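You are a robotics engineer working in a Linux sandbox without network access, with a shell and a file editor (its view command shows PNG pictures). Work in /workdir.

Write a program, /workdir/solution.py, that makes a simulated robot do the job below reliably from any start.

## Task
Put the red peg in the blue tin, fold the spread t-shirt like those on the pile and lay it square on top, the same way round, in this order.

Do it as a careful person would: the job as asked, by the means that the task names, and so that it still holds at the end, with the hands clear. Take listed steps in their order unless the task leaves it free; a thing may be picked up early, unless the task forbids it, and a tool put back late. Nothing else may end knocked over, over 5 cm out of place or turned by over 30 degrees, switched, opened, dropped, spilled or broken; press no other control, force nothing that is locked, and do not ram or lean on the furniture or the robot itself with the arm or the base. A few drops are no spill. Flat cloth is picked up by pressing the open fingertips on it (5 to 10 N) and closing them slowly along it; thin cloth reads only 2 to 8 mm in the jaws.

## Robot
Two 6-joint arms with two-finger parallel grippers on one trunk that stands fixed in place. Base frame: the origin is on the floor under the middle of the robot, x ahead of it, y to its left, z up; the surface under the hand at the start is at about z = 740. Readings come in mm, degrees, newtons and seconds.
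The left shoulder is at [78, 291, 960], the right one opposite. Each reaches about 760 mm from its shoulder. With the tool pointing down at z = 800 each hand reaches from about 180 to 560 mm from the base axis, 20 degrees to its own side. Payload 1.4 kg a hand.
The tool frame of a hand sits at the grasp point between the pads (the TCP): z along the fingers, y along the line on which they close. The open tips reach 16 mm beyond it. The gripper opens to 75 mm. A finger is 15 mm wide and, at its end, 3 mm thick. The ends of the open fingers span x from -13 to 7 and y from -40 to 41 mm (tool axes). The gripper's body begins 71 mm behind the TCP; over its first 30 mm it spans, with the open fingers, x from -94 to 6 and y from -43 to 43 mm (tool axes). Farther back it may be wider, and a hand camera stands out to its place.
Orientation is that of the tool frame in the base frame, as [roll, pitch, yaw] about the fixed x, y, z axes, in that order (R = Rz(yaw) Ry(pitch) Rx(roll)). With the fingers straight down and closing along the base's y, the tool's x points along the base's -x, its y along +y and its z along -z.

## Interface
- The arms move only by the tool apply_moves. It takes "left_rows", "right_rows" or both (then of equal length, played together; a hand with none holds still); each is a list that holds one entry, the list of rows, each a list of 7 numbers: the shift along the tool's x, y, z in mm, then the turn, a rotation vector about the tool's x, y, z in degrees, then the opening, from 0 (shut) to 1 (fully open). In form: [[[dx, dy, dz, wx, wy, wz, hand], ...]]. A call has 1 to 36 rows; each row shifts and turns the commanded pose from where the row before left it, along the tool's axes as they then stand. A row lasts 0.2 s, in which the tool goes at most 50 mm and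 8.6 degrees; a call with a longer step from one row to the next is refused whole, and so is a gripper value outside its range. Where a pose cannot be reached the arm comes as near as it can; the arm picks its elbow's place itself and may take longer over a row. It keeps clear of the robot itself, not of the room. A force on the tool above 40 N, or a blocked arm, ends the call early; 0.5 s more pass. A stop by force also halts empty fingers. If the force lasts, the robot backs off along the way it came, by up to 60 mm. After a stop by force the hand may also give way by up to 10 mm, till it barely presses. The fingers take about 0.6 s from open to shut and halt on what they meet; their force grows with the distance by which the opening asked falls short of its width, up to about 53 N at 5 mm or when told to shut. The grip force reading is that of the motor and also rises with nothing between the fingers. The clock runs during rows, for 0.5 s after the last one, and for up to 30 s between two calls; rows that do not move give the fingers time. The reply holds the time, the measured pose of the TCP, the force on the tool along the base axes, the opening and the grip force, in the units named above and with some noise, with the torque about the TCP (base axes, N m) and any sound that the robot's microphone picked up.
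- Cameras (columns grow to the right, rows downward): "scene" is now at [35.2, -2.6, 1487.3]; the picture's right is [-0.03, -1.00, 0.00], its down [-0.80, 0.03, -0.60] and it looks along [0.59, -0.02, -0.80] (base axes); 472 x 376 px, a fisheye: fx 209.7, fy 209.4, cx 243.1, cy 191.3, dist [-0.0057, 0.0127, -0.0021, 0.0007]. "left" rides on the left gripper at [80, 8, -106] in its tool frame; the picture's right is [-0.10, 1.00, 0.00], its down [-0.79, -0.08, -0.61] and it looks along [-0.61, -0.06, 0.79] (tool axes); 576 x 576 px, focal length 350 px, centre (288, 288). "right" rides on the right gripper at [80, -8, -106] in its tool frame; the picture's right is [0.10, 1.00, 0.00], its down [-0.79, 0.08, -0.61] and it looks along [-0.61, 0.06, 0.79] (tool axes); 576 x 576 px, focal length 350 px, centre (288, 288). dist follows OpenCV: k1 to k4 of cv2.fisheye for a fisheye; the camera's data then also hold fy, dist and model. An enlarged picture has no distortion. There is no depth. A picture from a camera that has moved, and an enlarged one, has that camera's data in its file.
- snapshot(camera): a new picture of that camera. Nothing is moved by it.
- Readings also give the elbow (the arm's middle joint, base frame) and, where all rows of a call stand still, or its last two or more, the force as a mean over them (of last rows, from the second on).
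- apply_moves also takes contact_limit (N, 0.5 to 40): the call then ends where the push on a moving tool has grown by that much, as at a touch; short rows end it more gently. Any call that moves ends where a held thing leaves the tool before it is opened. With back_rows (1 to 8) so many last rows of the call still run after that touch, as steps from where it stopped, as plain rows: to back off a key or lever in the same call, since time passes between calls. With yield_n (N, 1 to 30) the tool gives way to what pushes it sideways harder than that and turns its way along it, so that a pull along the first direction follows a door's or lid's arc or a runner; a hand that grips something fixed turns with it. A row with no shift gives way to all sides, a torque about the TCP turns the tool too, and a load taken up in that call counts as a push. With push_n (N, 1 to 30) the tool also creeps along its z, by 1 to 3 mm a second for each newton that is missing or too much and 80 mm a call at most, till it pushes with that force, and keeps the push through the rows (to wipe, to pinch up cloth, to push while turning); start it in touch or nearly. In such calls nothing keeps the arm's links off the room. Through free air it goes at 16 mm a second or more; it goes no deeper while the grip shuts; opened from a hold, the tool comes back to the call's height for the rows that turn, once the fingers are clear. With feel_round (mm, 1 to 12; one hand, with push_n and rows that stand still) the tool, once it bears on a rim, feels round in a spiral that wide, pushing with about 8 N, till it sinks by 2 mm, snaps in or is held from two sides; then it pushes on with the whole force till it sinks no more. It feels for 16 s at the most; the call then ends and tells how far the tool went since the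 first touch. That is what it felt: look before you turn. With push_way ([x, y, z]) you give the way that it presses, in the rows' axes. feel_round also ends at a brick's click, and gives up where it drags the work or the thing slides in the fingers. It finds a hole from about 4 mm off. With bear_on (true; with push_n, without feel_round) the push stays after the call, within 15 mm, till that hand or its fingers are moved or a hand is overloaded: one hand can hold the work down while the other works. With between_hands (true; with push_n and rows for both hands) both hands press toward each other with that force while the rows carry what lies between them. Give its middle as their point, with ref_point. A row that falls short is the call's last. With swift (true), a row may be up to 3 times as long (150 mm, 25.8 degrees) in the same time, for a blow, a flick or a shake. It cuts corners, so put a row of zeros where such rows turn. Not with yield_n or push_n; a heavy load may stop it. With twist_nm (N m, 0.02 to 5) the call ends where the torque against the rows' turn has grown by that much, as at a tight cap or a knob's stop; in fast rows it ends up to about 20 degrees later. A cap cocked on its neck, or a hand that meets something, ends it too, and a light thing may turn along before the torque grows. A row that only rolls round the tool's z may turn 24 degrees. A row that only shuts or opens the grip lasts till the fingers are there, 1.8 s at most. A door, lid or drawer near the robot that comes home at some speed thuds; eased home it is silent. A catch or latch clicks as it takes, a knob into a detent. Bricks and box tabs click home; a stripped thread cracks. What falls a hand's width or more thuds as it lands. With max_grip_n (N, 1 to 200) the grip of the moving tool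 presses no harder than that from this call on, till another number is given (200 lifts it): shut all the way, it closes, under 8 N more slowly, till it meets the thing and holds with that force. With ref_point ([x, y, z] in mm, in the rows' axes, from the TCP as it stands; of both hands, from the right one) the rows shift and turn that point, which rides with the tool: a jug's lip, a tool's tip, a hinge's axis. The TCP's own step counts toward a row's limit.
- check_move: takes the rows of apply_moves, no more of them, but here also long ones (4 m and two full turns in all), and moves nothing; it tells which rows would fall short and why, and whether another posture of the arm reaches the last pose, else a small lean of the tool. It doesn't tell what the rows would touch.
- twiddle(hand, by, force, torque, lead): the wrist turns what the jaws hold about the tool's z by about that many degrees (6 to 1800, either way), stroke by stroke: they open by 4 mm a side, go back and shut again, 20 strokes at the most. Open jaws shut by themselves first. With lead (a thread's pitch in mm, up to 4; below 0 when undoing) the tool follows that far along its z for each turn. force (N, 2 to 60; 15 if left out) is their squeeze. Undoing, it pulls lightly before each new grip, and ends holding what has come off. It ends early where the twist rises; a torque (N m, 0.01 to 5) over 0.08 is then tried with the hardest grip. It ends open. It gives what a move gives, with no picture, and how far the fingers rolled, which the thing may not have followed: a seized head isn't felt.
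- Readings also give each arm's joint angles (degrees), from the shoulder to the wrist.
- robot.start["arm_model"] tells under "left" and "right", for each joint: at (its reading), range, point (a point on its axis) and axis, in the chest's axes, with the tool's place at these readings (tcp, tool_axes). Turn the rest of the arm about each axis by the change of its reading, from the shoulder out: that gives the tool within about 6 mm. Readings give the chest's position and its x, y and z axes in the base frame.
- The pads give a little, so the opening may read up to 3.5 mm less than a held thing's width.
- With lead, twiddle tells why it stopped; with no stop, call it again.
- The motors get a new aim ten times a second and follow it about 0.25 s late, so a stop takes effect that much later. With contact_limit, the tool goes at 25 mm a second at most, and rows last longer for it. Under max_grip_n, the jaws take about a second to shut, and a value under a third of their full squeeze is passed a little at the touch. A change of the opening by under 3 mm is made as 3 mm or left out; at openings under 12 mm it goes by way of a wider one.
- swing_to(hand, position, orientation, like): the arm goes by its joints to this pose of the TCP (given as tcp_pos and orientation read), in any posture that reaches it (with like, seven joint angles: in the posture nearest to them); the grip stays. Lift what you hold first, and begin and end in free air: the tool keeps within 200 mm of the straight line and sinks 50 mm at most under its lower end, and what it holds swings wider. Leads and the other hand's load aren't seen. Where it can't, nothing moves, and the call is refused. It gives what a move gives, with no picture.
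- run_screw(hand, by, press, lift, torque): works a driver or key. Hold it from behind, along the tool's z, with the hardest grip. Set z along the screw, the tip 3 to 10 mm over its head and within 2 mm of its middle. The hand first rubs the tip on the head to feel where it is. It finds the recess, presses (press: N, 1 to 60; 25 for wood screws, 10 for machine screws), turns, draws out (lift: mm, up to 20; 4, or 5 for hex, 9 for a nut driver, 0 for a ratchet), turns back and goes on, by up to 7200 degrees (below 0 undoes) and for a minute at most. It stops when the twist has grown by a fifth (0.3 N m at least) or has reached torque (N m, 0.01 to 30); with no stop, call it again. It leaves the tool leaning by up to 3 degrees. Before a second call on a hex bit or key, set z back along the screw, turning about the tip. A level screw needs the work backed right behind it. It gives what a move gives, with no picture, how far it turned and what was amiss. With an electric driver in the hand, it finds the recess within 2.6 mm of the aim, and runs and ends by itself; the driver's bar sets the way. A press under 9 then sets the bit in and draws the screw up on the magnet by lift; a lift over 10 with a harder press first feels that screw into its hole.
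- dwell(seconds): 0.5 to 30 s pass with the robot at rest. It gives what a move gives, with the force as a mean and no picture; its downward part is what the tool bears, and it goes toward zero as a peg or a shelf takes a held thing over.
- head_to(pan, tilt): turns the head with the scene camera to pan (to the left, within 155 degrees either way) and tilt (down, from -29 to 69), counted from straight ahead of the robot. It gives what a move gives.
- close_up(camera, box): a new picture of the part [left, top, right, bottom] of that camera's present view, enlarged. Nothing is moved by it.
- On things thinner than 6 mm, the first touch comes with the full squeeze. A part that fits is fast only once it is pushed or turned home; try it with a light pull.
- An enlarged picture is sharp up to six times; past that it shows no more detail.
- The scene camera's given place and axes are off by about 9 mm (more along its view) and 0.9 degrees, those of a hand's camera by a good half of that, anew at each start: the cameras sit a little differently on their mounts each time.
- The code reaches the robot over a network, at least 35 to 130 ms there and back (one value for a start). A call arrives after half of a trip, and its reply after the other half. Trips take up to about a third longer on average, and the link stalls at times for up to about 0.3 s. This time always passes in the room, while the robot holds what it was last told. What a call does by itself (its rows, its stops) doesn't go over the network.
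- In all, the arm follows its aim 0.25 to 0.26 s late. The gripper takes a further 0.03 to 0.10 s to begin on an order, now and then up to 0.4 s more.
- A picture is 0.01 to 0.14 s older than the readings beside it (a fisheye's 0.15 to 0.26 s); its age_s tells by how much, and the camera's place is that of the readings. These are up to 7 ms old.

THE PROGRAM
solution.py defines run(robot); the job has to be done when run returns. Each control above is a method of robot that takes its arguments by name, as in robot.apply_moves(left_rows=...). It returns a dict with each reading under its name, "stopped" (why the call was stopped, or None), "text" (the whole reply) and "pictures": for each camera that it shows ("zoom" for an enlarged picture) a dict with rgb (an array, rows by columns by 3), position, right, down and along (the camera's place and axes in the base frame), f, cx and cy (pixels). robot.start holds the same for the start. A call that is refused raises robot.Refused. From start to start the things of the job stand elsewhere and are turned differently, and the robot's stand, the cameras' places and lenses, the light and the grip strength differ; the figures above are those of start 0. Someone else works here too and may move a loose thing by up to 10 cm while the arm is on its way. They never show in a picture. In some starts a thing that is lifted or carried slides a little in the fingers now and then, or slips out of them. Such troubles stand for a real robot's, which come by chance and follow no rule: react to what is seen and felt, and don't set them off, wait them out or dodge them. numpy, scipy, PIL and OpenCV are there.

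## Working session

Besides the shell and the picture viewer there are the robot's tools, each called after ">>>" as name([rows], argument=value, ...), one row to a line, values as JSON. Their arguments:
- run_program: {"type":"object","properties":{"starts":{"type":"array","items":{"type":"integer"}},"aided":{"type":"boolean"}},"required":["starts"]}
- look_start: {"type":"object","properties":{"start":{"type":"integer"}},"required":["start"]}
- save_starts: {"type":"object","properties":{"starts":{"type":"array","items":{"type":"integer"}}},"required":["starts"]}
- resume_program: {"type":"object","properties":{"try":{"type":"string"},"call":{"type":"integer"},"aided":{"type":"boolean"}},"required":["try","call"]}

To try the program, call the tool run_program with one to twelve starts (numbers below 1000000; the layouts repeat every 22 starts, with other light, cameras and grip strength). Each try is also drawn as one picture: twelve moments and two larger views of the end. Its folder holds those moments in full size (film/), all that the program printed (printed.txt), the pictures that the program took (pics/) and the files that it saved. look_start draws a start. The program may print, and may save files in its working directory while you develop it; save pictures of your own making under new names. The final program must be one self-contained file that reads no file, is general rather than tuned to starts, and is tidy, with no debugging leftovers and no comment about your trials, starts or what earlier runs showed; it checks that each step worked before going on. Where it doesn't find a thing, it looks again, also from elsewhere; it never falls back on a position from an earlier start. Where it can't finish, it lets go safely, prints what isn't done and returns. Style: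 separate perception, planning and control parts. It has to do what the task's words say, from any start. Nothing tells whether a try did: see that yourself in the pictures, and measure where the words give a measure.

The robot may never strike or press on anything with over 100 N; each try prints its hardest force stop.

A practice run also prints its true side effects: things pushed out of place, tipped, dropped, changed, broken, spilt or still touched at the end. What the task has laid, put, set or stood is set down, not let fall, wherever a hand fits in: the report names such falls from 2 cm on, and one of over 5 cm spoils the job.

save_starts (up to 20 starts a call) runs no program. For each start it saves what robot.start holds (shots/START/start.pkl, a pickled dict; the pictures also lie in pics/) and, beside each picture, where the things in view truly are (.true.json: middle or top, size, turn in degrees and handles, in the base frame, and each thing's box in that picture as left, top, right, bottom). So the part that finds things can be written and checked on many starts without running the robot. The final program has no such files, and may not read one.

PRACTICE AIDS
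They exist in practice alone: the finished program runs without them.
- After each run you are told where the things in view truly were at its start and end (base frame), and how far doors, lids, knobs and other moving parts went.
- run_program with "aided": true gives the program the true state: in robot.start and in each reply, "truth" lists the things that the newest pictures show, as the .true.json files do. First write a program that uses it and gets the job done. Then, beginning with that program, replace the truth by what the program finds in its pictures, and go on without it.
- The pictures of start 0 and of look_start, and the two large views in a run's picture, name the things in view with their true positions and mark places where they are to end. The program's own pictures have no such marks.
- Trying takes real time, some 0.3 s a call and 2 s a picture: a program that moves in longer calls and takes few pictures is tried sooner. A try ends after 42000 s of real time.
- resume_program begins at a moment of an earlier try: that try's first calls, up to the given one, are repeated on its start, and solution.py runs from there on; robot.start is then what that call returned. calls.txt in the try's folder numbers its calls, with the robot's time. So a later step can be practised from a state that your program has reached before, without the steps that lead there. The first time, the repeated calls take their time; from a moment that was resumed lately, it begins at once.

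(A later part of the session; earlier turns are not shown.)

```bash
cd /workdir; cat dev/src/10_base.py dev/src/20_perception.py
```

```text
"""Put the red peg in the blue tin, fold the t-shirt and lay it on the pile.

Lengths are in mm and angles in degrees, in the base frame. A hand's pose is the
place of its fingertips and the orientation of its tool frame.
"""
from collections import namedtuple

import cv2
import numpy as np
from scipy.ndimage import gaussian_filter1d
from scipy.optimize import least_squares
from scipy.spatial import cKDTree
from scipy.spatial.transform import Rotation

HANDS = ("left", "right")
TABLE_Z = 740.0
CLOTH_Z = TABLE_Z + 2.5
FULL_OPENING = 75.0
FINGERTIPS = np.array([3.0, 0.0, 16.0])     # in the tool frame
UP = np.array([0.0, 0.0, 1.0])

Pose = namedtuple("Pose", "tip axes")       # one pose, or a path of stacked poses


class Trouble(Exception):
    """A step cannot be carried out."""


# ======================================================================
# Geometry and kinematics
# ======================================================================

def turn(vector):
    """Rotation matrices of rotation vectors given in degrees."""
    vector = np.asarray(vector, float)
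    flat = Rotation.from_rotvec(vector.reshape(-1, 3), degrees=True).as_matrix()
    return flat.reshape(vector.shape + (3,))


def turn_vector(matrix):
    return Rotation.from_matrix(matrix).as_rotvec(degrees=True)


def apply(matrix, vector):
    return np.einsum("...ij,...j->...i", matrix, vector)


def inverse(matrix):
    return np.swapaxes(matrix, -1, -2)


def dot(a, b):
    return np.sum(a * b, -1)


def norm(vector):
    return np.linalg.norm(vector, axis=-1)


def unit(vector):
    return vector / np.maximum(norm(vector), 1e-9)[..., None]


def wrap(angle):
    return (angle + 180) % 360 - 180


def heading_of(vector):
    return np.degrees(np.arctan2(vector[..., 1], vector[..., 0]))


def toward(heading):
    """Level unit vectors of these headings."""
    angle = np.radians(heading)
    return np.stack([np.cos(angle), np.sin(angle), 0 * angle], -1)


def at_height(points, z):
    points = np.asarray(points, float)[..., :2]
    return np.concatenate([points, np.broadcast_to(z, points.shape[:-1])[..., None]], -1)


def nearest_rotation(matrix):
    left, _, right = np.linalg.svd(matrix)
    return left @ right


def hand_axes(yaw, pitch=0.0, roll=0.0):
    """Fingers down, closing across the heading yaw, then leaned.

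    Pitch swings the fingers toward that heading and keeps both tips level;
    roll swings them to the left of it.
    """
    yaw, pitch, roll = (np.asarray(a, float)[..., None] for a in (yaw, pitch, roll))
    return (turn(yaw * UP) @ turn(roll * [1, 0, 0]) @ turn(pitch * [0, -1, 0])
            @ np.diag([-1.0, 1.0, -1.0]))


def resample(points, step):
    """Evenly spaced rows along a polyline; the first three columns give its length."""
    points = np.asarray(points, float)
    along = np.r_[0, np.cumsum(norm(np.diff(points[:, :3], axis=0)))]
    marks = np.linspace(0, along[-1], int(np.ceil(along[-1] / step)) + 1)
    return np.stack([np.interp(marks, along, column) for column in points.T], 1)


class Frame(namedtuple("Frame", "origin heading")):
    """A level frame: u runs along the heading and v to the left of it."""

    def point(self, u, v, z=CLOTH_Z):
        u, v = np.asarray(u, float)[..., None], np.asarray(v, float)[..., None]
        flat = (np.asarray(self.origin)[..., :2] + u * toward(self.heading)[..., :2]
                + v * toward(self.heading + 90)[..., :2])
        return at_height(flat, z)

    def local(self, points):
        offset = np.asarray(points)[..., :2] - np.asarray(self.origin)[:2]
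        return np.stack([offset @ toward(self.heading + a)[:2] for a in (0, 90)], -1)

    def moved(self, u=0.0, v=0.0, by=0.0):
        return Frame(self.point(u, v)[..., :2], self.heading + by)


class Arm:
    """Kinematics of one arm, and how its true joints differ from their readings."""

    USED = [0, 1, 3, 4, 5, 6]       # the readings of the joints that exist
    STRAIGHTEST_ELBOW = 36.0
    LINK_KG = (1.3, 1.0, 0.45, 1.0)

    def __init__(self, start, hand):
        model, chest = start["arm_model"][hand], np.array(start["chest position"])
        self.home = np.array(model["at"])[self.USED]
        self.limits = np.array(model["range"])[self.USED]
        self.limits[2, 0] = self.STRAIGHTEST_ELBOW
        self.pivots = np.array(model["point"])[self.USED] + chest
        self.hinges = unit(np.array(model["axis"])[self.USED])
        self.axes = nearest_rotation(np.array(model["tool_axes"]).T)
        self.tip = np.array(model["tcp"]) + chest + self.axes @ FINGERTIPS
        self.wrist = self.pivots[5] + self.hinges[5] * dot(
            self.pivots[4] - self.pivots[5], self.hinges[5])
        self.offset = np.zeros(6)       # true angle less reading, without load
        self.sag = np.zeros(6)          # the same for each N m of load

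    def chain(self, joints):
        """The hand's pose, and the pivot and axis of every joint."""
        rotation, shift = np.eye(3), np.zeros(joints.shape[:-1] + (3,))
        pivots, hinges = [], []
        for i, (pivot, hinge) in enumerate(zip(self.pivots, self.hinges)):
            pivots.append(apply(rotation, pivot) + shift)
            hinges.append(apply(rotation, hinge) + 0 * shift)
            rotation = rotation @ turn((joints[..., i, None] - self.home[i]) * hinge)
            shift = pivots[-1] - apply(rotation, pivot)
        pose = Pose(apply(rotation, self.tip) + shift, rotation @ self.axes)
        return pose, np.stack(pivots, -2), np.stack(hinges, -2)

    def pose(self, joints):
        return self.chain(joints)[0]

    def solve(self, pose):
        """Elbow-up joint angles for a pose, and their least distance from a limit."""
        base, shoulder, elbow, knuckle = self.pivots[:4]
        whole = pose.axes @ self.axes.T
        wrist = pose.tip + apply(whole, self.wrist - self.tip)
        pointing = apply(whole, self.hinges[5])
        heading, home_heading = heading_of(wrist - base), heading_of(self.wrist - base)

        def planar(vector, facing=home_heading):
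            return vector[..., 2] + 1j * dot(vector, toward(facing))

        upper, fore, last = (planar(b - a) for a, b in (
            (shoulder, elbow), (elbow, knuckle), (knuckle, self.wrist)))
        last_turn = np.angle(planar(pointing, heading) / planar(self.hinges[5]))
        span = (planar(wrist - base, heading) - last * np.exp(1j * last_turn)
                - planar(shoulder - base))
        cosine = (abs(span) ** 2 - abs(upper) ** 2 - abs(fore) ** 2) / (2 * abs(upper * fore))
        bent = abs(fore) * np.exp(1j * np.arccos(np.clip(cosine, -1, 1)))
        upper_now = span / (abs(upper) + bent)
        turns = np.degrees(np.stack(np.broadcast_arrays(
            0, np.angle(upper_now / upper), np.angle(upper_now * bent / fore), last_turn), -1))
        across = toward(home_heading + 90)
        swivel = wrap(heading - home_heading)
        rest = inverse(turn(swivel[..., None] * UP) @ turn(turns[..., 3:] * across)) @ whole
        fifth, sixth = self.hinges[4:]
        side = np.cross(fifth, sixth)
        leaned = apply(rest, sixth)
        lean = np.degrees(np.arctan2(leaned @ side, leaned @ sixth))
        rolled = apply(inverse(turn(lean[..., None] * fifth)) @ rest, fifth)
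        roll = np.degrees(np.arctan2(rolled @ np.cross(sixth, fifth), rolled @ fifth))
        joints = wrap(self.home + np.concatenate([
            swivel[..., None] * np.sign(self.hinges[0, 2]),
            np.diff(turns, axis=-1) * np.sign(self.hinges[1:4] @ across),
            lean[..., None], roll[..., None]], -1))
        margin = np.minimum(joints - self.limits[:, 0], self.limits[:, 1] - joints).min(-1)
        return joints, margin - 100 * np.maximum(abs(cosine) - 1, 0)

    def loads(self, joints):
        """Roughly the torque of the arm's own weight about each joint, in N m."""
        pose, pivots, hinges = self.chain(joints)
        places = ((pivots[..., 1, :] + pivots[..., 2, :]) / 2,
                  (pivots[..., 2, :] + pivots[..., 3, :]) / 2,
                  pivots[..., 4, :], pivots[..., 5, :] + 40 * pose.axes[..., 2])
        torque = 0
        for place, kg, last in zip(places, self.LINK_KG, (1, 2, 3, 5)):
            lever = place[..., None, :] - pivots
            torque = torque + dot(np.cross(lever, -9.81e-3 * kg * UP), hinges) * (np.arange(6) <= last)
        return torque

    def error(self, joints):
        """True joint angles less their readings."""
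        return self.offset + self.sag * self.loads(joints)

    def bearing(self, points):
        """Heading from the arm's base to these points."""
        return heading_of(np.asarray(points)[..., :2] - self.pivots[0, :2])


# ======================================================================
# Perception
# ======================================================================

def robust_fit(residuals, spread, scales):
    """Parameters that make the residuals small, whatever their outliers.

    Each parameter is held near zero by its spread; a residual counts as an
    outlier beyond the scale, which is stepped through from coarse to fine.
    """
    spread = np.asarray(spread, float)
    x, steps = np.zeros(len(spread)), np.eye(len(spread))
    for scale in scales:
        misfit = residuals(x * spread)
        slope = np.stack([residuals((x + 0.01 * s) * spread) - misfit for s in steps], 1) / 0.01
        weight = 0.25 / (scale ** 2 + misfit ** 2)
        x -= np.linalg.solve(slope.T @ (slope * weight[:, None]) + steps,
                             slope.T @ (weight * misfit) + x)
    return x * spread


def meet_level(origin, rays, z):
    """Where rays from an origin meet the level z."""
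    return origin + rays * ((z - origin[..., 2]) / np.minimum(rays[..., 2], -0.02))[..., None]


def grown(mask, size):
    return cv2.dilate(mask.astype(np.uint8), np.ones((size, size))) > 0


def shrunk(mask, size):
    return cv2.erode(mask.astype(np.uint8), np.ones((size, size))) > 0


def blobs(mask):
    """The borders of a mask's patches, in pixels, largest first."""
    found = cv2.findContours(mask.astype(np.uint8), cv2.RETR_EXTERNAL, cv2.CHAIN_APPROX_NONE)[0]
    found = sorted(found, key=cv2.contourArea, reverse=True)
    return [border[:, 0] + 0.5 for border in found if len(border) > 12]


def area_of(polygon):
    return cv2.contourArea(np.float32(polygon[:, :2]))


def centroid_of(polygon):
    moments = cv2.moments(np.float32(polygon[:, :2]))
    return np.array([moments["m10"], moments["m01"]]) / moments["m00"]


class View:
    """An undistorted picture, sorted into colours, with its camera's place and axes."""

    def __init__(self, picture):
        self.origin = np.array(picture["position"], float)
        self.axes = nearest_rotation(np.c_[picture["right"], picture["down"], picture["along"]])
        self.focal, self.centre = picture["f"], np.array([picture["cx"], picture["cy"]])
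        r, g, b = cv2.split(cv2.GaussianBlur(np.float32(picture["rgb"]), (0, 0), 1.0))
        self.brightness = g
        yellow_from = np.minimum(0.15 * (g + b + 20), 0.6 * (255 - b) + 4)
        self.cloth = (g - b > yellow_from) & (g > 0.5 * r) & (r > 35)
        self.table = (b - g > 0.02 * (g + b + 20)) & (r > 1.15 * g) & (b > 0.6 * r) & (r > 25)
        self.red = (r > 1.9 * g) & (r > 1.6 * b) & (r > 50) & (b > 0.55 * g)
        self.blue = (b > 1.25 * r) & (b > 1.1 * g) & (b > 20)

    def rays(self, pixels):
        """Directions in the camera's own axes."""
        return at_height((pixels - self.centre) / self.focal, 1.0)

    def on_level(self, pixels, z):
        return meet_level(self.origin, self.rays(pixels) @ self.axes.T, z)

    def pixels(self, points):
        own = (points - self.origin) @ self.axes
        return self.centre + self.focal * own[..., :2] / np.maximum(own[..., 2:], 1.0)

    def covered_by(self, points):
        """Mask of the convex hull of these points."""
        mask = np.zeros(self.cloth.shape, np.uint8)
        hull = cv2.convexHull(np.int32(np.clip(self.pixels(points), -5000, 5000)))
        return cv2.fillConvexPoly(mask, hull, 1) > 0

    def cloth_edge(self, count=400):
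        """Pixels where cloth borders on the bare table."""
        edge = self.cloth & ~shrunk(self.cloth, 3) & grown(shrunk(self.table, 3), 9)
        rows, columns = np.nonzero(edge & grown(shrunk(self.cloth, 7), 11))
        keep = np.linspace(0, len(rows) - 1, min(count, len(rows))).astype(int)
        return np.c_[columns[keep], rows[keep]] + 0.5


def fisheye_pixels(picture, points):
    own = (points - picture["position"]) @ np.c_[picture["right"], picture["down"], picture["along"]]
    angle = np.arctan2(norm(own[:, :2]), own[:, 2])
    angle *= 1 + sum(k * angle ** (2 * i + 2) for i, k in enumerate(picture["dist"]))
    return unit(own[:, :2]) * angle[:, None] * picture["f"] + [picture["cx"], picture["cy"]]


class Outline:
    """A closed curve in a plane that tells how far points lie outside it."""

    def __init__(self, points):
        self.points = points[:, :2]
        tangent = np.roll(self.points, -2, 0) - np.roll(self.points, 2, 0)
        sense = np.sign(cv2.contourArea(np.float32(self.points), True))
        self.normals = unit(tangent[:, ::-1] * [1, -1]) * sense
        self.tree = cKDTree(self.points)

    def distance(self, points):
        offset = points[..., :2]
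        nearest = self.tree.query(offset)[1]
        offset = offset - self.points[nearest]
        across = dot(offset, self.normals[nearest])
        return np.where(norm(offset) > 3, np.copysign(norm(offset), across), across)


def smoothed(border):
    return gaussian_filter1d(border, 1.2, axis=0, mode="wrap")


def find_table(view):
    """The corners of the table top, as far as it is in view."""
    patches = [b for b in blobs(shrunk(view.table, 5)) if area_of(b) > 600]
    if not patches:
        return None
    hull = cv2.convexHull(np.float32(np.concatenate(patches)))[:, 0]
    return view.on_level(hull, TABLE_Z)


def cloth_borders(view, table):
    """Borders of the patches of cloth on the table, in pixels, largest first."""
    around = np.r_[table, table + 25 * UP, table - [25, 0, 0]]
    return blobs(grown(shrunk(view.cloth & view.covered_by(around), 3), 3))


class Shirt:
    """The spread shirt's shape in its own frame: u from the hem up, v to the left."""

    def __init__(self, border):
        middle = centroid_of(border)
        tree = cKDTree(border[:, :2])

        def lopsidedness(heading):
            frame = Frame(middle, heading)
            u, v = frame.local(border[::4]).T
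            return np.mean(np.minimum(tree.query(frame.point(u, -v)[:, :2])[0], 30))

        heading = min(np.arange(-90, 90, 3.0), key=lopsidedness)
        heading = min(heading + np.arange(-3, 3, 0.25), key=lopsidedness)
        u, v = Frame(middle, heading).local(border).T
        frame = Frame(middle, wrap(heading + (180 if u[np.argmax(abs(v))] < 0 else 0)))
        self.frame = frame.moved(np.percentile(frame.local(border)[:, 0], 6))
        self.outline = Outline(self.frame.local(border))
        u, v = self.outline.points.T
        self.length, self.half_span = u.max(), np.ptp(v) / 2
        self.half_width = np.median(abs(v[(u > 0.1 * self.length) & (u < 0.4 * self.length)]))
        self.lopsided = lopsidedness(heading)

    def shoulder(self, v):
        """How far up the shirt reaches, so far from its middle line."""
        near = abs(self.outline.points[:, 1] - v) < 4
        return np.mean(self.outline.points[near & (self.outline.points[:, 0] > self.length / 2), 0])

    def locate(self, edge, guess, near=None):
        """The frame in which seen edge points fit the shape, and the share that do.

        With near, only the part round that place (u, v) counts.
        """
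        pivot = (self.length / 2, 0) if near is None else near
        if near is not None:
            edge = edge[norm(guess.local(edge) - near) < 130]

        def frame(x):
            return guess.moved(pivot[0] + x[0], pivot[1] + x[1], x[2]).moved(-pivot[0], -pivot[1])

        def misfit(x):
            return self.outline.distance(frame(x).local(edge))

        if len(edge) < 10:
            return guess, 0.0
        x = robust_fit(misfit, [30, 30, 8], (30, 30, 15, 15, 8, 4, 2, 2) if near is None else (8, 4, 2, 2))
        return frame(x), np.mean(abs(misfit(x)) < 4)


# A folded shirt. Its frame lies at the middle of the end that faces away from the collar;
# stray is how far any of it sticks out of its rectangle.
Slab = namedtuple("Slab", "frame length width top stray")


def slab_corners(slab):
    return slab.frame.point(np.array([0, 1, 1, 0]) * slab.length,
                            np.array([-0.5, -0.5, 0.5, 0.5]) * slab.width, slab.top)


def slab_middle(slab):
    return slab.frame.point(slab.length / 2, 0, slab.top)


def fit_slab(view, border, heading, top):
    """The folded shirt with this border, whose collar points about along the heading."""
    points = view.on_level(border, top - 5)
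    start = Frame(centroid_of(points), heading)
    half = np.percentile(abs(start.local(points)), 90, axis=0)

    def outside(x):
        return np.max(abs(start.moved(*x[:3]).local(points)) - half - x[3:], 1)

    x = robust_fit(outside, [20, 20, 15, 20, 20], (20, 20, 10, 10, 5, 3, 3))
    half_length, half_width = half + x[3:]
    frame = start.moved(*x[:3]).moved(-half_length)
    u, v = frame.local(points).T
    return Slab(frame, u.max(), 2 * half_width, top, max(-u.min(), abs(v).max() - half_width))


def border_near(view, point, least_area=15000):
    """The border of the large patch of cloth that lies nearest to a point."""
    borders = [border for border in blobs(grown(shrunk(view.cloth, 3), 3))
               if area_of(view.on_level(border, point[2])) > least_area]
    pixel = view.pixels(point).tolist()
    return max(borders, default=None,
               key=lambda border: cv2.pointPolygonTest(np.float32(border), pixel, True))


def find_print(view, border):
    """The pixel at the middle of the print that lies within a border of cloth."""
    inside = cv2.fillPoly(np.zeros(view.cloth.shape, np.uint8), [np.int32(border)], 1) > 0
    depth = cv2.distanceTransform(np.uint8(inside & ~view.cloth), cv2.DIST_L2, 5)
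    cores = blobs(depth > max(0.4 * depth.max(), 2))
    return centroid_of(cores[0]) if cores else None


def crossing(sights):
    """The point nearest to the rays through one pixel in each of several views."""
    rays = [unit(view.axes @ view.rays(pixel)) for view, pixel in sights]
    across = [np.eye(3) - np.outer(ray, ray) for ray in rays]
    return np.linalg.solve(sum(across), sum(a @ view.origin for a, (view, _) in zip(across, sights)))


Block = namedtuple("Block", "frame length width height")    # the frame lies at its middle
Tin = namedtuple("Tin", "centre radius height")


def block_corners(block, base=TABLE_Z):
    u, v, z = np.meshgrid([-0.5, 0.5], [-0.5, 0.5], [0, 1])
    return block.frame.point(u * block.length, v * block.width, base + z * block.height).reshape(-1, 3)


def tin_rims(tin):
    circle = at_height(tin.centre, 0) + tin.radius * toward(np.arange(0, 360, 7.5))
    return np.r_[at_height(circle, TABLE_Z), at_height(circle, TABLE_Z + tin.height)]


def fit_silhouette(sights, corners, spread):
    """Parameters of a convex solid whose silhouettes match the borders seen in views."""
    ways = toward(np.arange(0, 360, 7.5))[:, :2].T
    seen = []
    for view, border in sights:
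        outermost = border[np.argmax(border @ ways, 0)]
        inside = np.all((outermost > 3) & (outermost < np.array(view.cloth.shape[::-1]) - 3), 1)
        size = norm(corners(np.zeros(len(spread))).mean(0) - view.origin) / view.focal
        seen.append((view, ways[:, inside], np.max(border @ ways[:, inside], 0), size))

    def misfit(x):
        points = corners(x)
        return 3 * np.concatenate([(np.max(view.pixels(points) @ way, 0) - reach) * size
                                   for view, way, reach, size in seen])

    return robust_fit(misfit, spread, (60, 30, 15, 10, 6, 4, 4, 4))


def fit_block(sights, guess, size_spread, base=TABLE_Z):
    def block(x):
        return Block(guess.frame.moved(*x[:3]), *(np.array(guess[1:]) + x[3:]))

    return block(fit_silhouette(sights, lambda x: block_corners(block(x), base),
                                [20, 20, 15, *size_spread]))


def rough_block(points, height):
    """The smallest box round points on a level, its length the longer side."""
    middle, (length, width), heading = cv2.minAreaRect(np.float32(points[:, :2]))
    if width > length:
        length, width, heading = width, length, heading + 90
    return Block(Frame(np.array(middle), (heading + 90) % 180 - 90), length, width, height)


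def find_peg(view, allowed, base=TABLE_Z):
    """The red peg, lying at this height within the mask allowed."""
    for border in blobs(shrunk(grown(view.red & allowed, 5), 5)):
        peg = rough_block(view.on_level(border, base + 8), 16.0)
        if 45 < peg.length < 110 and 8 < peg.width < 45:
            return fit_block([(view, border)], peg._replace(width=18.0), [8, 3, 1], base)
    return None


def find_tin(view, allowed, known=None):
    """The blue tin within the mask allowed; a known one lends its size."""
    parts = [b for b in blobs(grown(shrunk(view.blue & allowed, 3), 3))
             if area_of(view.on_level(b, TABLE_Z + 25)) > 300]
    if not parts:
        return None
    border = np.concatenate(parts)
    centre, radius = cv2.minEnclosingCircle(np.float32(view.on_level(border, TABLE_Z + 25)[:, :2]))
    if not 30 < radius < 110:
        return None
    size, spread = (known[1:], [0.5, 0.5]) if known else ((0.85 * radius, 40.0), [15, 15])

    def tin(x):
        return Tin(centre + x[:2], *(size + x[2:]))

    return tin(fit_silhouette([(view, border)], lambda x: tin_rims(tin(x)), [30, 30, *spread]))


Shot = namedtuple("Shot", "joints origin axes view")    # the camera's place in the hand's frame


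def fingertip_shift(shots, gap):
    """How far the hand's camera truly sits from its given place, by where the tips show."""
    image = np.max([shot.view.brightness for shot in shots], 0)
    origin, axes, view = np.mean([s.origin for s in shots], 0), shots[0].axes, shots[0].view
    equations, values = [np.eye(3) / 15], [np.zeros(3)]
    for side in (-1, 1):
        tip = np.array([3.0, side * (gap / 2 + 1.7), 0.0]) - origin
        own = tip @ axes
        left, top = np.int32(view.centre + view.focal * own[:2] / own[2]) - [35, 40]
        window = image[top:top + 85, left:left + 70]
        dark, light = np.percentile(window[-15:], 10), np.percentile(window[:8], 10)
        if light < 1.6 * dark:
            return np.zeros(3)
        border = blobs(window < (dark + light) / 2)[0]
        end = border[border[:, 1] < border[:, 1].min() + 1.5].mean(0) + [left, top - 1]
        ray = unit(axes @ view.rays(end))
        equations.append(np.eye(3) - np.outer(ray, ray))
        values.append(equations[-1] @ tip)
    return np.linalg.lstsq(np.concatenate(equations), np.concatenate(values), rcond=None)[0]


def calibrate(arms, shots, shifts, scene, border):
    """Make the hands' views of the shirt's edge agree with its border in the scene view.

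    Sets the arms' joint errors and returns the scene camera's error (shift, turn),
    each hand camera's turn about the fingertips and the misfit left.
    """
    scene_rays = scene.rays(border) @ scene.axes.T
    given = Outline(scene.on_level(border, CLOTH_Z))
    data = {}
    for hand in HANDS:
        rays, owners = [], []
        for i, shot in enumerate(shots[hand]):
            edge = shot.view.cloth_edge(110)
            edge = edge[abs(given.distance(shot.view.on_level(edge, CLOTH_Z))) < 55]
            rays.append(shot.view.rays(edge) @ shot.axes.T)
            owners += [i] * len(edge)
        joints = np.array([shot.joints for shot in shots[hand]])
        origins = np.array([shot.origin for shot in shots[hand]]) + shifts[hand]
        data[hand] = joints, arms[hand].loads(joints), origins, np.concatenate(rays), owners

    def unpack(x):
        for hand, own in zip(HANDS, x[6:].reshape(2, -1)):
            arms[hand].offset, arms[hand].sag = own[:6], np.r_[0, own[6:10], 0]
            yield hand, turn(own[10:])

    def misfit(x):
        outline = Outline(meet_level(scene.origin + x[:3], scene_rays @ turn(x[3:6]).T, CLOTH_Z))
        parts = []
        for hand, mount in unpack(x):
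            arm, (joints, loads, origins, rays, owners) = arms[hand], data[hand]
            pose = arm.pose(joints + arm.offset + arm.sag * loads)
            eye = (pose.tip + apply(pose.axes @ mount, origins))[owners]
            points = meet_level(eye, apply((pose.axes @ mount)[owners], rays), CLOTH_Z)
            blur = 0.5 + norm(points - eye) ** 2 / (eye[:, 2] - CLOTH_Z) / 600
            parts.append(outline.distance(points) / blur)
        return np.concatenate(parts)

    per_hand = [1, 1, 1, 2.5, 2.5, 2.5] + [0.12, 0.15, 0.8, 0.8] + [0.4] * 3
    x = robust_fit(misfit, [6] * 3 + [0.6] * 3 + per_hand * 2, (20, 20, 10, 10, 5, 5, 3, 2, 2, 2))
    return x[:6], dict(unpack(x)), np.median(abs(misfit(x)))
```

```bash
cd /workdir; cat dev/src/30_planning.py
```

```text
# ======================================================================
# Planning
# ======================================================================

PITCHES, ROLLS = np.arange(-35.0, 56, 5), np.arange(-75.0, 76, 5)
# Balls round the parts of a hand behind its fingers: place from the fingertips, and radius.
HAND_BALLS = np.array([[77, 0, -122, 25], [-15, 25, -102, 25], [-15, -25, -102, 25],
                       [-75, 25, -102, 25], [-75, -25, -102, 25], [-47, 0, -170, 45.0]])
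PLATFORM_X, PLATFORM_Z = 162.0, 895.0       # its front and its top
LEVEL = 0.5         # a give in roll that keeps both fingertips on the cloth

Room = namedtuple("Room", "table tin pile")     # outlines of the table and of what stands on it


def excess(value):
    return np.maximum(value, 0) ** 2


def hand_balls(pose):
    return pose.tip[..., None, :] + HAND_BALLS[:, :3] @ inverse(pose.axes)


def platform_gap(pose):
    """How far a hand stays from the platform that carries the arms."""
    balls = hand_balls(pose)
    return np.min(np.maximum(balls[..., 0] - PLATFORM_X, balls[..., 2] - PLATFORM_Z) - HAND_BALLS[:, 3], -1)


def hands_gap(first, second):
    """How far two hands stay from each other."""
    apart = norm(hand_balls(first)[..., None, :] - hand_balls(second)[..., None, :, :])
    return np.min(apart - HAND_BALLS[:, 3] - HAND_BALLS[:, 3, None], (-1, -2))


def lean_costs(arm, tips, yaws, pitch=(10, 25), roll=(0, 40), floor=TABLE_Z, other=None):
    """How awkward each lean of the hand is at each place.

    Pitch and roll each hold the wished angle and the give round it; other is the
    path of the other hand, where that comes close.
    """
    def column(value):
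        return np.broadcast_to(value, len(tips))[:, None, None]

    leans = hand_axes(0, PITCHES[:, None], ROLLS)
    pose = Pose(tips[:, None, None], turn(column(yaws)[..., None] * UP) @ leans)
    lowest = np.min(hand_balls(Pose(np.zeros(3), leans))[..., 2] - HAND_BALLS[:, 3], -1)
    close = 0 if other is None else excess((30 - hands_gap(pose, part(other, np.s_[:, None, None]))) / 5)
    return (((PITCHES[:, None] - column(pitch[0])) / column(pitch[1])) ** 2 + close
            + ((ROLLS - column(roll[0])) / column(roll[1])) ** 2
            + excess((9 - arm.solve(pose)[1]) / 2) + excess((22 - platform_gap(pose)) / 4)
            + excess((column(floor) + 25 - column(tips[:, 2]) - lowest) / 4))


def strain(arm, tips, yaws, **wishes):
    """How awkward each of these places is at its best lean."""
    return lean_costs(arm, tips, yaws, **wishes).min((1, 2))


def hand_path(arm, tips, yaws, stiffness=(0.03, 0.004), **wishes):
    """Poses along the places that stay in reach and change their lean gently."""
    costs = lean_costs(arm, tips, yaws, **wishes)
    pitch_step = stiffness[0] * (PITCHES[:, None] - PITCHES) ** 2
    roll_step = stiffness[1] * (ROLLS[:, None] - ROLLS) ** 2
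    for i in range(len(costs) - 2, -1, -1):
        ahead = np.min(costs[i + 1][None] + pitch_step[..., None], 1)
        costs[i] += np.min(ahead[:, None] + roll_step, 2)
    leans, step = [], 0
    for cost in costs:
        i, j = np.unravel_index(np.argmin(cost + step), cost.shape)
        leans.append((PITCHES[i], ROLLS[j]))
        step = pitch_step[i][:, None] + roll_step[j]
    leans = np.array(leans)
    if len(leans) > 4:
        leans[1:-1] = gaussian_filter1d(leans, 1.0, axis=0, mode="nearest")[1:-1]
    return Pose(tips, hand_axes(yaws, *leans.T))


def part(path, index):
    return Pose(path.tip[index], path.axes[index])


def hand_pose(arm, tip, yaw, **wishes):
    return part(hand_path(arm, np.array([tip], float), np.array([yaw], float), **wishes), 0)


def raised(pose, by):
    return pose._replace(tip=pose.tip + by * UP)


def above(arm, pose, by):
    """The pose raised, and leaned outward as far as the arm needs there."""
    leans = turn(np.arange(0, 60, 4.0)[:, None] * toward(arm.bearing(pose.tip) - 90))
    options = Pose(np.stack([pose.tip + by * UP] * len(leans)), leans @ pose.axes)
    return part(options, np.argmax(np.minimum(arm.solve(options)[1], 3)))


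def lookout(arm, point, height, swivel=0.0):
    """A pose from which the hand's camera looks down on a point."""
    yaw = arm.bearing(point) + swivel
    return hand_pose(arm, point + 25 * toward(yaw) + height * UP, yaw, pitch=(0, 25))


def park_pose(arm):
    """Beside the arm's base, where it hides little of the table."""
    base = arm.pivots[0]
    heading = 0.0 if base[1] > 0 else -52.0
    return Pose(at_height(base + 230 * toward(heading), 950), hand_axes(heading / 2))


def survey_poses(arm, shirt, shot, count=12):
    """Varied poses from which a hand's camera sees the shirt's edge run two ways."""
    random = np.random.default_rng(0)
    side, tries = np.sign(arm.pivots[0, 1]), 1500
    tips = shirt.frame.point(random.uniform(-30, shirt.length, tries),
                             side * random.uniform(-0.6, 1.0, tries) * shirt.half_span,
                             random.choice([825.0, 825.0, 880.0, 950.0], tries))
    bearing = arm.bearing(tips)
    lean = turn(random.uniform(0, 35, (tries, 1)) * toward(bearing - 90))
    poses = Pose(tips, lean @ hand_axes(bearing + random.uniform(-105, 105, tries)))
    joints, margin = arm.solve(poses)
    edge, normals = shirt.frame.point(*shirt.outline.points[::4].T), shirt.outline.normals[::4]
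    own = (edge - (tips + poses.axes @ shot.origin)[:, None]) @ poses.axes @ shot.axes
    x, y = own[..., 0] / own[..., 2], own[..., 1] / own[..., 2]
    seen = (own[..., 2] > 0) & (own[..., 2] < 380) & (abs(x) < 0.75) & (y > -0.75) & (y < 0.1)
    spread = np.linalg.eigvalsh(np.einsum("pe,ei,ej->pij", 1.0 * seen, normals, normals))[:, 0]
    good = np.flatnonzero((margin > 8) & (spread > 9) & (tips[:, 0] > 240) & (platform_gap(poses) > 45))
    joints = joints[good] / [12, 10, 18, 12, 12, 40]
    chosen = [0]
    while len(chosen) < min(count, len(good)):
        chosen.append(np.argmax(norm(joints[:, None] - joints[chosen]).min(1)))
    return [part(poses, good[i]) for i in sorted(chosen, key=lambda i: joints[i, 5])]


def ring(corners):
    """The outline of a polygon."""
    return Outline(resample(at_height(np.r_[corners, corners[:1]], 0), 4.0)[:-1])


def crowding(room, points, gap=15.0, overhang=0.0):
    """How badly sets of points come near the tin or the pile, or lie off the table."""
    return (excess((gap - room.tin.distance(points).min(-1)) / 10)
            + excess((gap - room.pile.distance(points).min(-1)) / 10)
            + excess((room.table.distance(points).max(-1) - overhang) / 10))


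def placements(middle, xs, ys, headings, length):
    """Frames of a thing this long, whose middle is shifted by xs and ys, as one stack."""
    x, y, heading = (a.ravel() for a in np.meshgrid(xs, ys, headings))
    return Frame(np.c_[x, y] + middle[:2], heading).moved(-length / 2)


def grid(length, width):
    """Local points (u, v) all over a rectangle."""
    u, v = np.meshgrid(np.linspace(0, length, 10), np.linspace(-width / 2, width / 2, 5))
    return np.c_[u.ravel(), v.ravel()]


def spread_out(frames, local):
    """Local points (u, v) in each frame of a stack."""
    return Frame(frames.origin[:, None], frames.heading[:, None]).point(*np.asarray(local).T)


def cheapest(frames, rough, exact, tries=120):
    """The best frame of a stack; the exact cost is added only for those with a low rough one."""
    best = np.argsort(rough)[:tries]
    cost = rough[best] + exact(Frame(frames.origin[best], frames.heading[best]))
    choice = best[np.argmin(cost)]
    note("cheapest", frames.origin[choice], frames.heading[choice], rough[choice], cost.min())
    return Frame(frames.origin[choice], frames.heading[choice])


def between(first, second, shares, pivot):
    """Frames on the way from one to the other, on which the point pivot up u goes straight."""
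    start, end = first.moved(pivot).origin, second.moved(pivot).origin
    shares = np.asarray(shares, float)
    return Frame(start + shares[..., None] * (end - start),
                 first.heading + shares * (second.heading - first.heading)).moved(-pivot)


def plan_peg(arm, peg, tin):
    """Poses for taking the peg and for setting it down, with the same lean so it stays level."""
    yaw = arm.bearing(peg.frame.origin) + (peg.frame.heading - arm.bearing(peg.frame.origin) + 90) % 180 - 90
    tips = np.array([at_height(peg.frame.origin, TABLE_Z + 4), at_height(tin.centre, TABLE_Z + 9)])
    tips = np.r_[tips[:1], tips + 90 * UP, tips[1:]]
    yaws = np.repeat([yaw, arm.bearing(tin.centre)], 2)
    path = hand_path(arm, tips, yaws, stiffness=(1, 1), roll=(0, 3))
    return part(path, 0), part(path, 3)


class SideFold:
    """Both sides go under in one go.

    The hands pinch the hem and the shoulder on the right fold line and lift the shirt.
    They lay its left side down, turn back, and lay the body over it and the right side.
    """

    OPENING = 36.0      # of the fingers before a pinch
    INSET = 16.0        # of the pinches from the cloth's edge
    STRETCH = 12.0      # by which the hands aim farther apart than the cloth allows
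    ROLL_OUT = 8.0      # by which a fold comes to lie outside its pinches
    TURN_BACK = 10.0    # by which the hands are lower than the folded width when they turn back
    OVERRUN = 10.0
    STEP = 22.0

    def __init__(self, arms, shirt, width):
        self.arms, self.shirt, self.half = arms, shirt, width / 2
        self.line = self.ROLL_OUT - self.half
        self.pinches = {"left": (self.INSET, self.line),
                        "right": (shirt.shoulder(self.line) - self.INSET, self.line)}
        long_side = shirt.half_span - self.line
        # (v, height) of the fingertips over the place where the folded strip will lie
        self.laying = np.array([
            [self.half + self.OVERRUN - (shirt.half_span - self.half) - 40, long_side + 25],
            [self.half + self.OVERRUN, width - self.TURN_BACK],
            [self.line + 18, 30],
            [self.line, 12]])

    def pinch_strain(self, frames):
        return sum(strain(self.arms[hand], frames.point(*at), frames.heading, roll=(0, LEVEL))
                   for hand, at in self.pinches.items())

    def lay_strain(self, frames):
        return sum(strain(self.arms[hand], frames.point(at[0], v, TABLE_Z + height), frames.heading)
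                   for hand, at in self.pinches.items() for v, height in self.laying[:2]) / 3

    def paths(self, spread, strip, pinches):
        """The hands' paths from the pinches until the strip lies, and the row of turning back."""
        top, rows = self.laying[0], 16
        shares = np.linspace(0, 1, rows + 1)
        hanging = strip.moved(0, top[0] - self.line)
        lift = between(spread, hanging, np.clip(1.25 * shares - 0.25, 0, 1) ** 1.5, self.shirt.length / 2)
        height = CLOTH_Z + top[1] * (0.3 * shares + 0.7 * np.sin(np.pi / 2 * shares) ** 2)
        down = resample(np.c_[self.laying[:2], [0, 0]], self.STEP)
        back = resample(np.c_[self.laying[1:], [0, 0, 0]], self.STEP)[1:]
        lay = np.r_[down[:1], down, back]
        paths = {}
        for (hand, at), away in zip(self.pinches.items(), (-1, 1)):
            u = at[0] + away * self.STRETCH / 2
            tips = np.r_[lift.point(u, self.line, height), strip.point(u, lay[:, 0], TABLE_Z + lay[:, 1])]
            tips[:rows + 1] += (1 - shares[:, None]) * (pinches[hand] - spread.point(*at))
            tips[0] = pinches[hand]
            yaws = np.r_[lift.heading, np.full(len(lay), strip.heading)]
            give = np.r_[LEVEL, np.full(len(tips) - 1, 40)]
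            wish = np.r_[np.zeros(rows + 1), np.linspace(10, 35, len(lay))]
            paths[hand] = hand_path(self.arms[hand], tips, yaws, roll=(wish, give), stiffness=(0.08, 0.004))
        return paths, (rows + 1, rows + 2 + len(down))


def plan_slide(arms, shirt, start, fold, room):
    """Where to turn the spread shirt so the fold's pinches are in reach, and the paths there."""
    middle = shirt.length / 2
    rim = shirt.outline.points[::12]
    ends = placements(start.moved(middle).origin, np.arange(-90, 31, 15), np.arange(-60, 91, 15),
                      np.arange(-75, -39, 5.0), shirt.length)
    half_way = between(start, ends, 0.5, middle)
    rough = (crowding(room, spread_out(ends, rim), overhang=5)
             + crowding(room, spread_out(half_way, rim), gap=0, overhang=60)
             + (norm(ends.moved(middle).origin - start.moved(middle).origin) / 70) ** 2
             + ((ends.heading + 45) / 25) ** 2)
    end = cheapest(ends, rough, fold.pinch_strain, 250)
    shares = np.linspace(0, 1, int(abs(end.heading - start.heading) / 6) + 2)
    frames = between(start, end, shares, middle)
    holds = np.array([[0.06 * shirt.length, 0.72 * shirt.half_width],
                      [0.76 * shirt.length, -0.84 * shirt.half_width]])
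    taut = 6 * unit(holds[1] - holds[0]) * np.minimum(np.arange(len(shares)) / 2, 1)[:, None]
    paths = {}
    for hand, hold, away in zip(HANDS, holds, (-1, 1)):
        tips = frames.point(*(hold + away * taut).T)
        yaws = frames.heading + np.mean(arms[hand].bearing(tips) - frames.heading)
        paths[hand] = hand_path(arms[hand], tips, yaws, roll=(0, 12), stiffness=(0.03, 0.03))
    return end, paths


def plan_strip(arms, shirt, spread, fold, room):
    """Where to lay the shirt with its sides under, so that both hands reach its middle."""
    middle = shirt.length / 2
    strips = placements(spread.moved(middle).origin, np.arange(-120, 61, 15), np.arange(-75, 91, 15),
                        np.arange(-125, -94, 5.0), shirt.length)
    rough = (crowding(room, spread_out(strips, grid(shirt.length, 2 * fold.half)), gap=25, overhang=-20)
             + excess((strips.moved(middle).origin[:, 0] - 440) / 150)
             + excess((440 - strips.moved(middle).origin[:, 0]) / 40))

    def exact(frames):
        return fold.lay_strain(frames) + HalfFold.strain(arms, frames.moved(middle), 2 * fold.half - 10)

    return cheapest(strips, rough, exact, 250)


def laying_way(length, end, release, run_up=12.0):
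    """(u, height) of fingertips that lay a hanging packet down, from its collar back to its fold."""
    corners = [[length + run_up, length + 10, 0], [end + 22, release + 16, 0], [end, release, 0]]
    return resample(corners, 22.0)[:, :2]


def eased(rows):
    """Shares from just over 0 to 1 that start and end slowly."""
    shares = np.arange(1, rows + 1) / rows
    return 0.4 * shares + 0.6 * np.sin(np.pi / 2 * shares) ** 2


class HalfFold:
    """The hem goes under.

    The hands pinch both edges of the strip where it is to fold, and lift it till the halves
    hang together. They turn it and lay it down, chest up, drawing it away from the robot.
    """

    OPENING = 40.0
    INSET = 18.0
    STRETCH = 4.0
    BEND = 12.0         # the length of cloth that the chest half gives to the fold
    RELEASE = 16.0      # the fingertips' height when they let go
    SIDES = {"left": (-1, 30.0), "right": (1, -15.0)}       # each hand's edge and pitch

    @classmethod
    def strain(cls, arms, folds, width, u=0.0, height=3.0, give=3.0):
        return sum(strain(arms[hand], folds.point(u, side * (width / 2 - cls.INSET), TABLE_Z + height),
                          folds.heading + 90, pitch=(pitch, 15), roll=(0, give))
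                   for hand, (side, pitch) in cls.SIDES.items())

    def __init__(self, arms, strip, length, room):
        self.arms, self.strip, self.length = arms, strip, length
        self.fold = strip.frame.moved(strip.length - length - self.BEND)
        self.laying = laying_way(length + self.BEND, 8.0, self.RELEASE)
        packets = placements(self.fold.origin, np.arange(-105, 46, 15), np.arange(-45, 136, 15),
                             np.arange(-175, -149, 5.0), length)
        rough = (crowding(room, spread_out(packets, grid(length + 25, strip.width)), gap=45, overhang=-10)
                 + (norm(packets.moved(length / 2).origin - self.fold.origin) / 150) ** 2)

        def exact(frames):
            return (self.strain(arms, frames, strip.width, *self.laying[0], give=40) / 2
                    + self.strain(arms, frames, strip.width, *self.laying[-1], give=25) / 2
                    + strain(arms["right"], frames.point(20, 0), frames.heading - 90, pitch=(0, 10), roll=(0, LEVEL)))

        self.packet = cheapest(packets, rough, exact, 300)

    def paths(self):
        """The hands' paths from the pinches until the packet lies, and the row where it hangs."""
        hanging, top = self.packet.moved(self.laying[0, 0]), self.laying[0, 1]
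        rising, turning = eased(12), eased(max(6, int(abs(hanging.heading - self.fold.heading) / 7)))
        carried = between(self.fold, hanging, np.r_[0, 0 * rising, turning], 0)
        height = np.r_[3, 3 + (top - 3) * rising, np.full(len(turning), top)]
        yaws = np.r_[carried.heading, np.full(len(self.laying), self.packet.heading)] + 90
        give = np.r_[LEVEL, np.full(len(yaws) - 1, 30)]
        paths = {}
        for hand, other in (("left", None), ("right", "left"), ("left", "right")):
            side, pitch = self.SIDES[hand]
            v = side * (self.strip.width / 2 - self.INSET + self.STRETCH / 2)
            tips = np.r_[carried.point(0, v, TABLE_Z + height),
                         self.packet.point(self.laying[:, 0], v, TABLE_Z + self.laying[:, 1])]
            tips[0] = self.fold.point(0, v - side * self.STRETCH / 2)
            paths[hand] = hand_path(self.arms[hand], tips, yaws, stiffness=(0.15, 0.01), pitch=(pitch, 30),
                                    roll=(0, give), other=paths.get(other))
        return paths, len(height)


class Stacking:
    """The right hand pinches the middle of the packet's fold, lifts it till it hangs,
    turns it round and lays it on the pile, collar first."""

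    OPENING = 44.0
    INSET = 24.0        # of the pinch's middle from the fold
    END = 10.0          # where the fingertips let go, from the pile's fold
    RELEASE = 18.0
    RUN_UP = 8.0
    PITCH = 0.0
    ROLL = 35.0

    def __init__(self, arm, packet, pile):
        self.arm, self.packet, self.pile = arm, packet, pile

    def path(self):
        """The hand's path from the pinch until the packet lies, and the rows where it hangs."""
        packet, pile = self.packet, self.pile
        target = pile.frame.moved((pile.length - packet.length) / 2)
        laying = laying_way(packet.length, self.END, self.RELEASE, self.RUN_UP)
        top = laying[0, 1]
        rising = np.r_[0, eased(12)]
        lift = packet.frame.point(self.INSET + 0.55 * packet.length * rising ** 1.5, 0, CLOTH_Z + top * rising)
        lay = target.point(laying[:, 0], 0, pile.top + laying[:, 1])
        first = self.arm.bearing(lift[0]) + wrap(packet.frame.heading - 90 - self.arm.bearing(lift[0]))
        last = self.arm.bearing(lay[0]) + wrap(target.heading - 90 - self.arm.bearing(lay[0]))
        shares = eased(max(12, int(abs(last - first) / 8)))
        carry = lift[-1] + shares[:, None] ** 2 * (lay[0] - lift[-1])
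        carry[:, 2] = np.interp(shares, [0, 0.3, 0.6], [lift[-1, 2], lift[-1, 2], lay[0, 2]])
        tips = np.r_[lift, carry, lay[:1], lay]
        yaws = np.r_[np.full(len(lift), first), first + shares * (last - first), np.full(len(lay) + 1, last)]
        give = np.r_[LEVEL, np.full(len(tips) - 1, 40)]
        wish = np.r_[np.zeros(len(lift)), shares * self.ROLL, np.full(len(lay) + 1, self.ROLL)]
        floor = np.r_[np.full(len(lift), TABLE_Z), np.full(len(tips) - len(lift), pile.top - 10)]
        path = hand_path(self.arm, tips, yaws, stiffness=(0.15, 0.01), pitch=(self.PITCH, 10),
                         roll=(wish, give), floor=floor)
        return path, (len(lift), len(lift) + len(carry))
```

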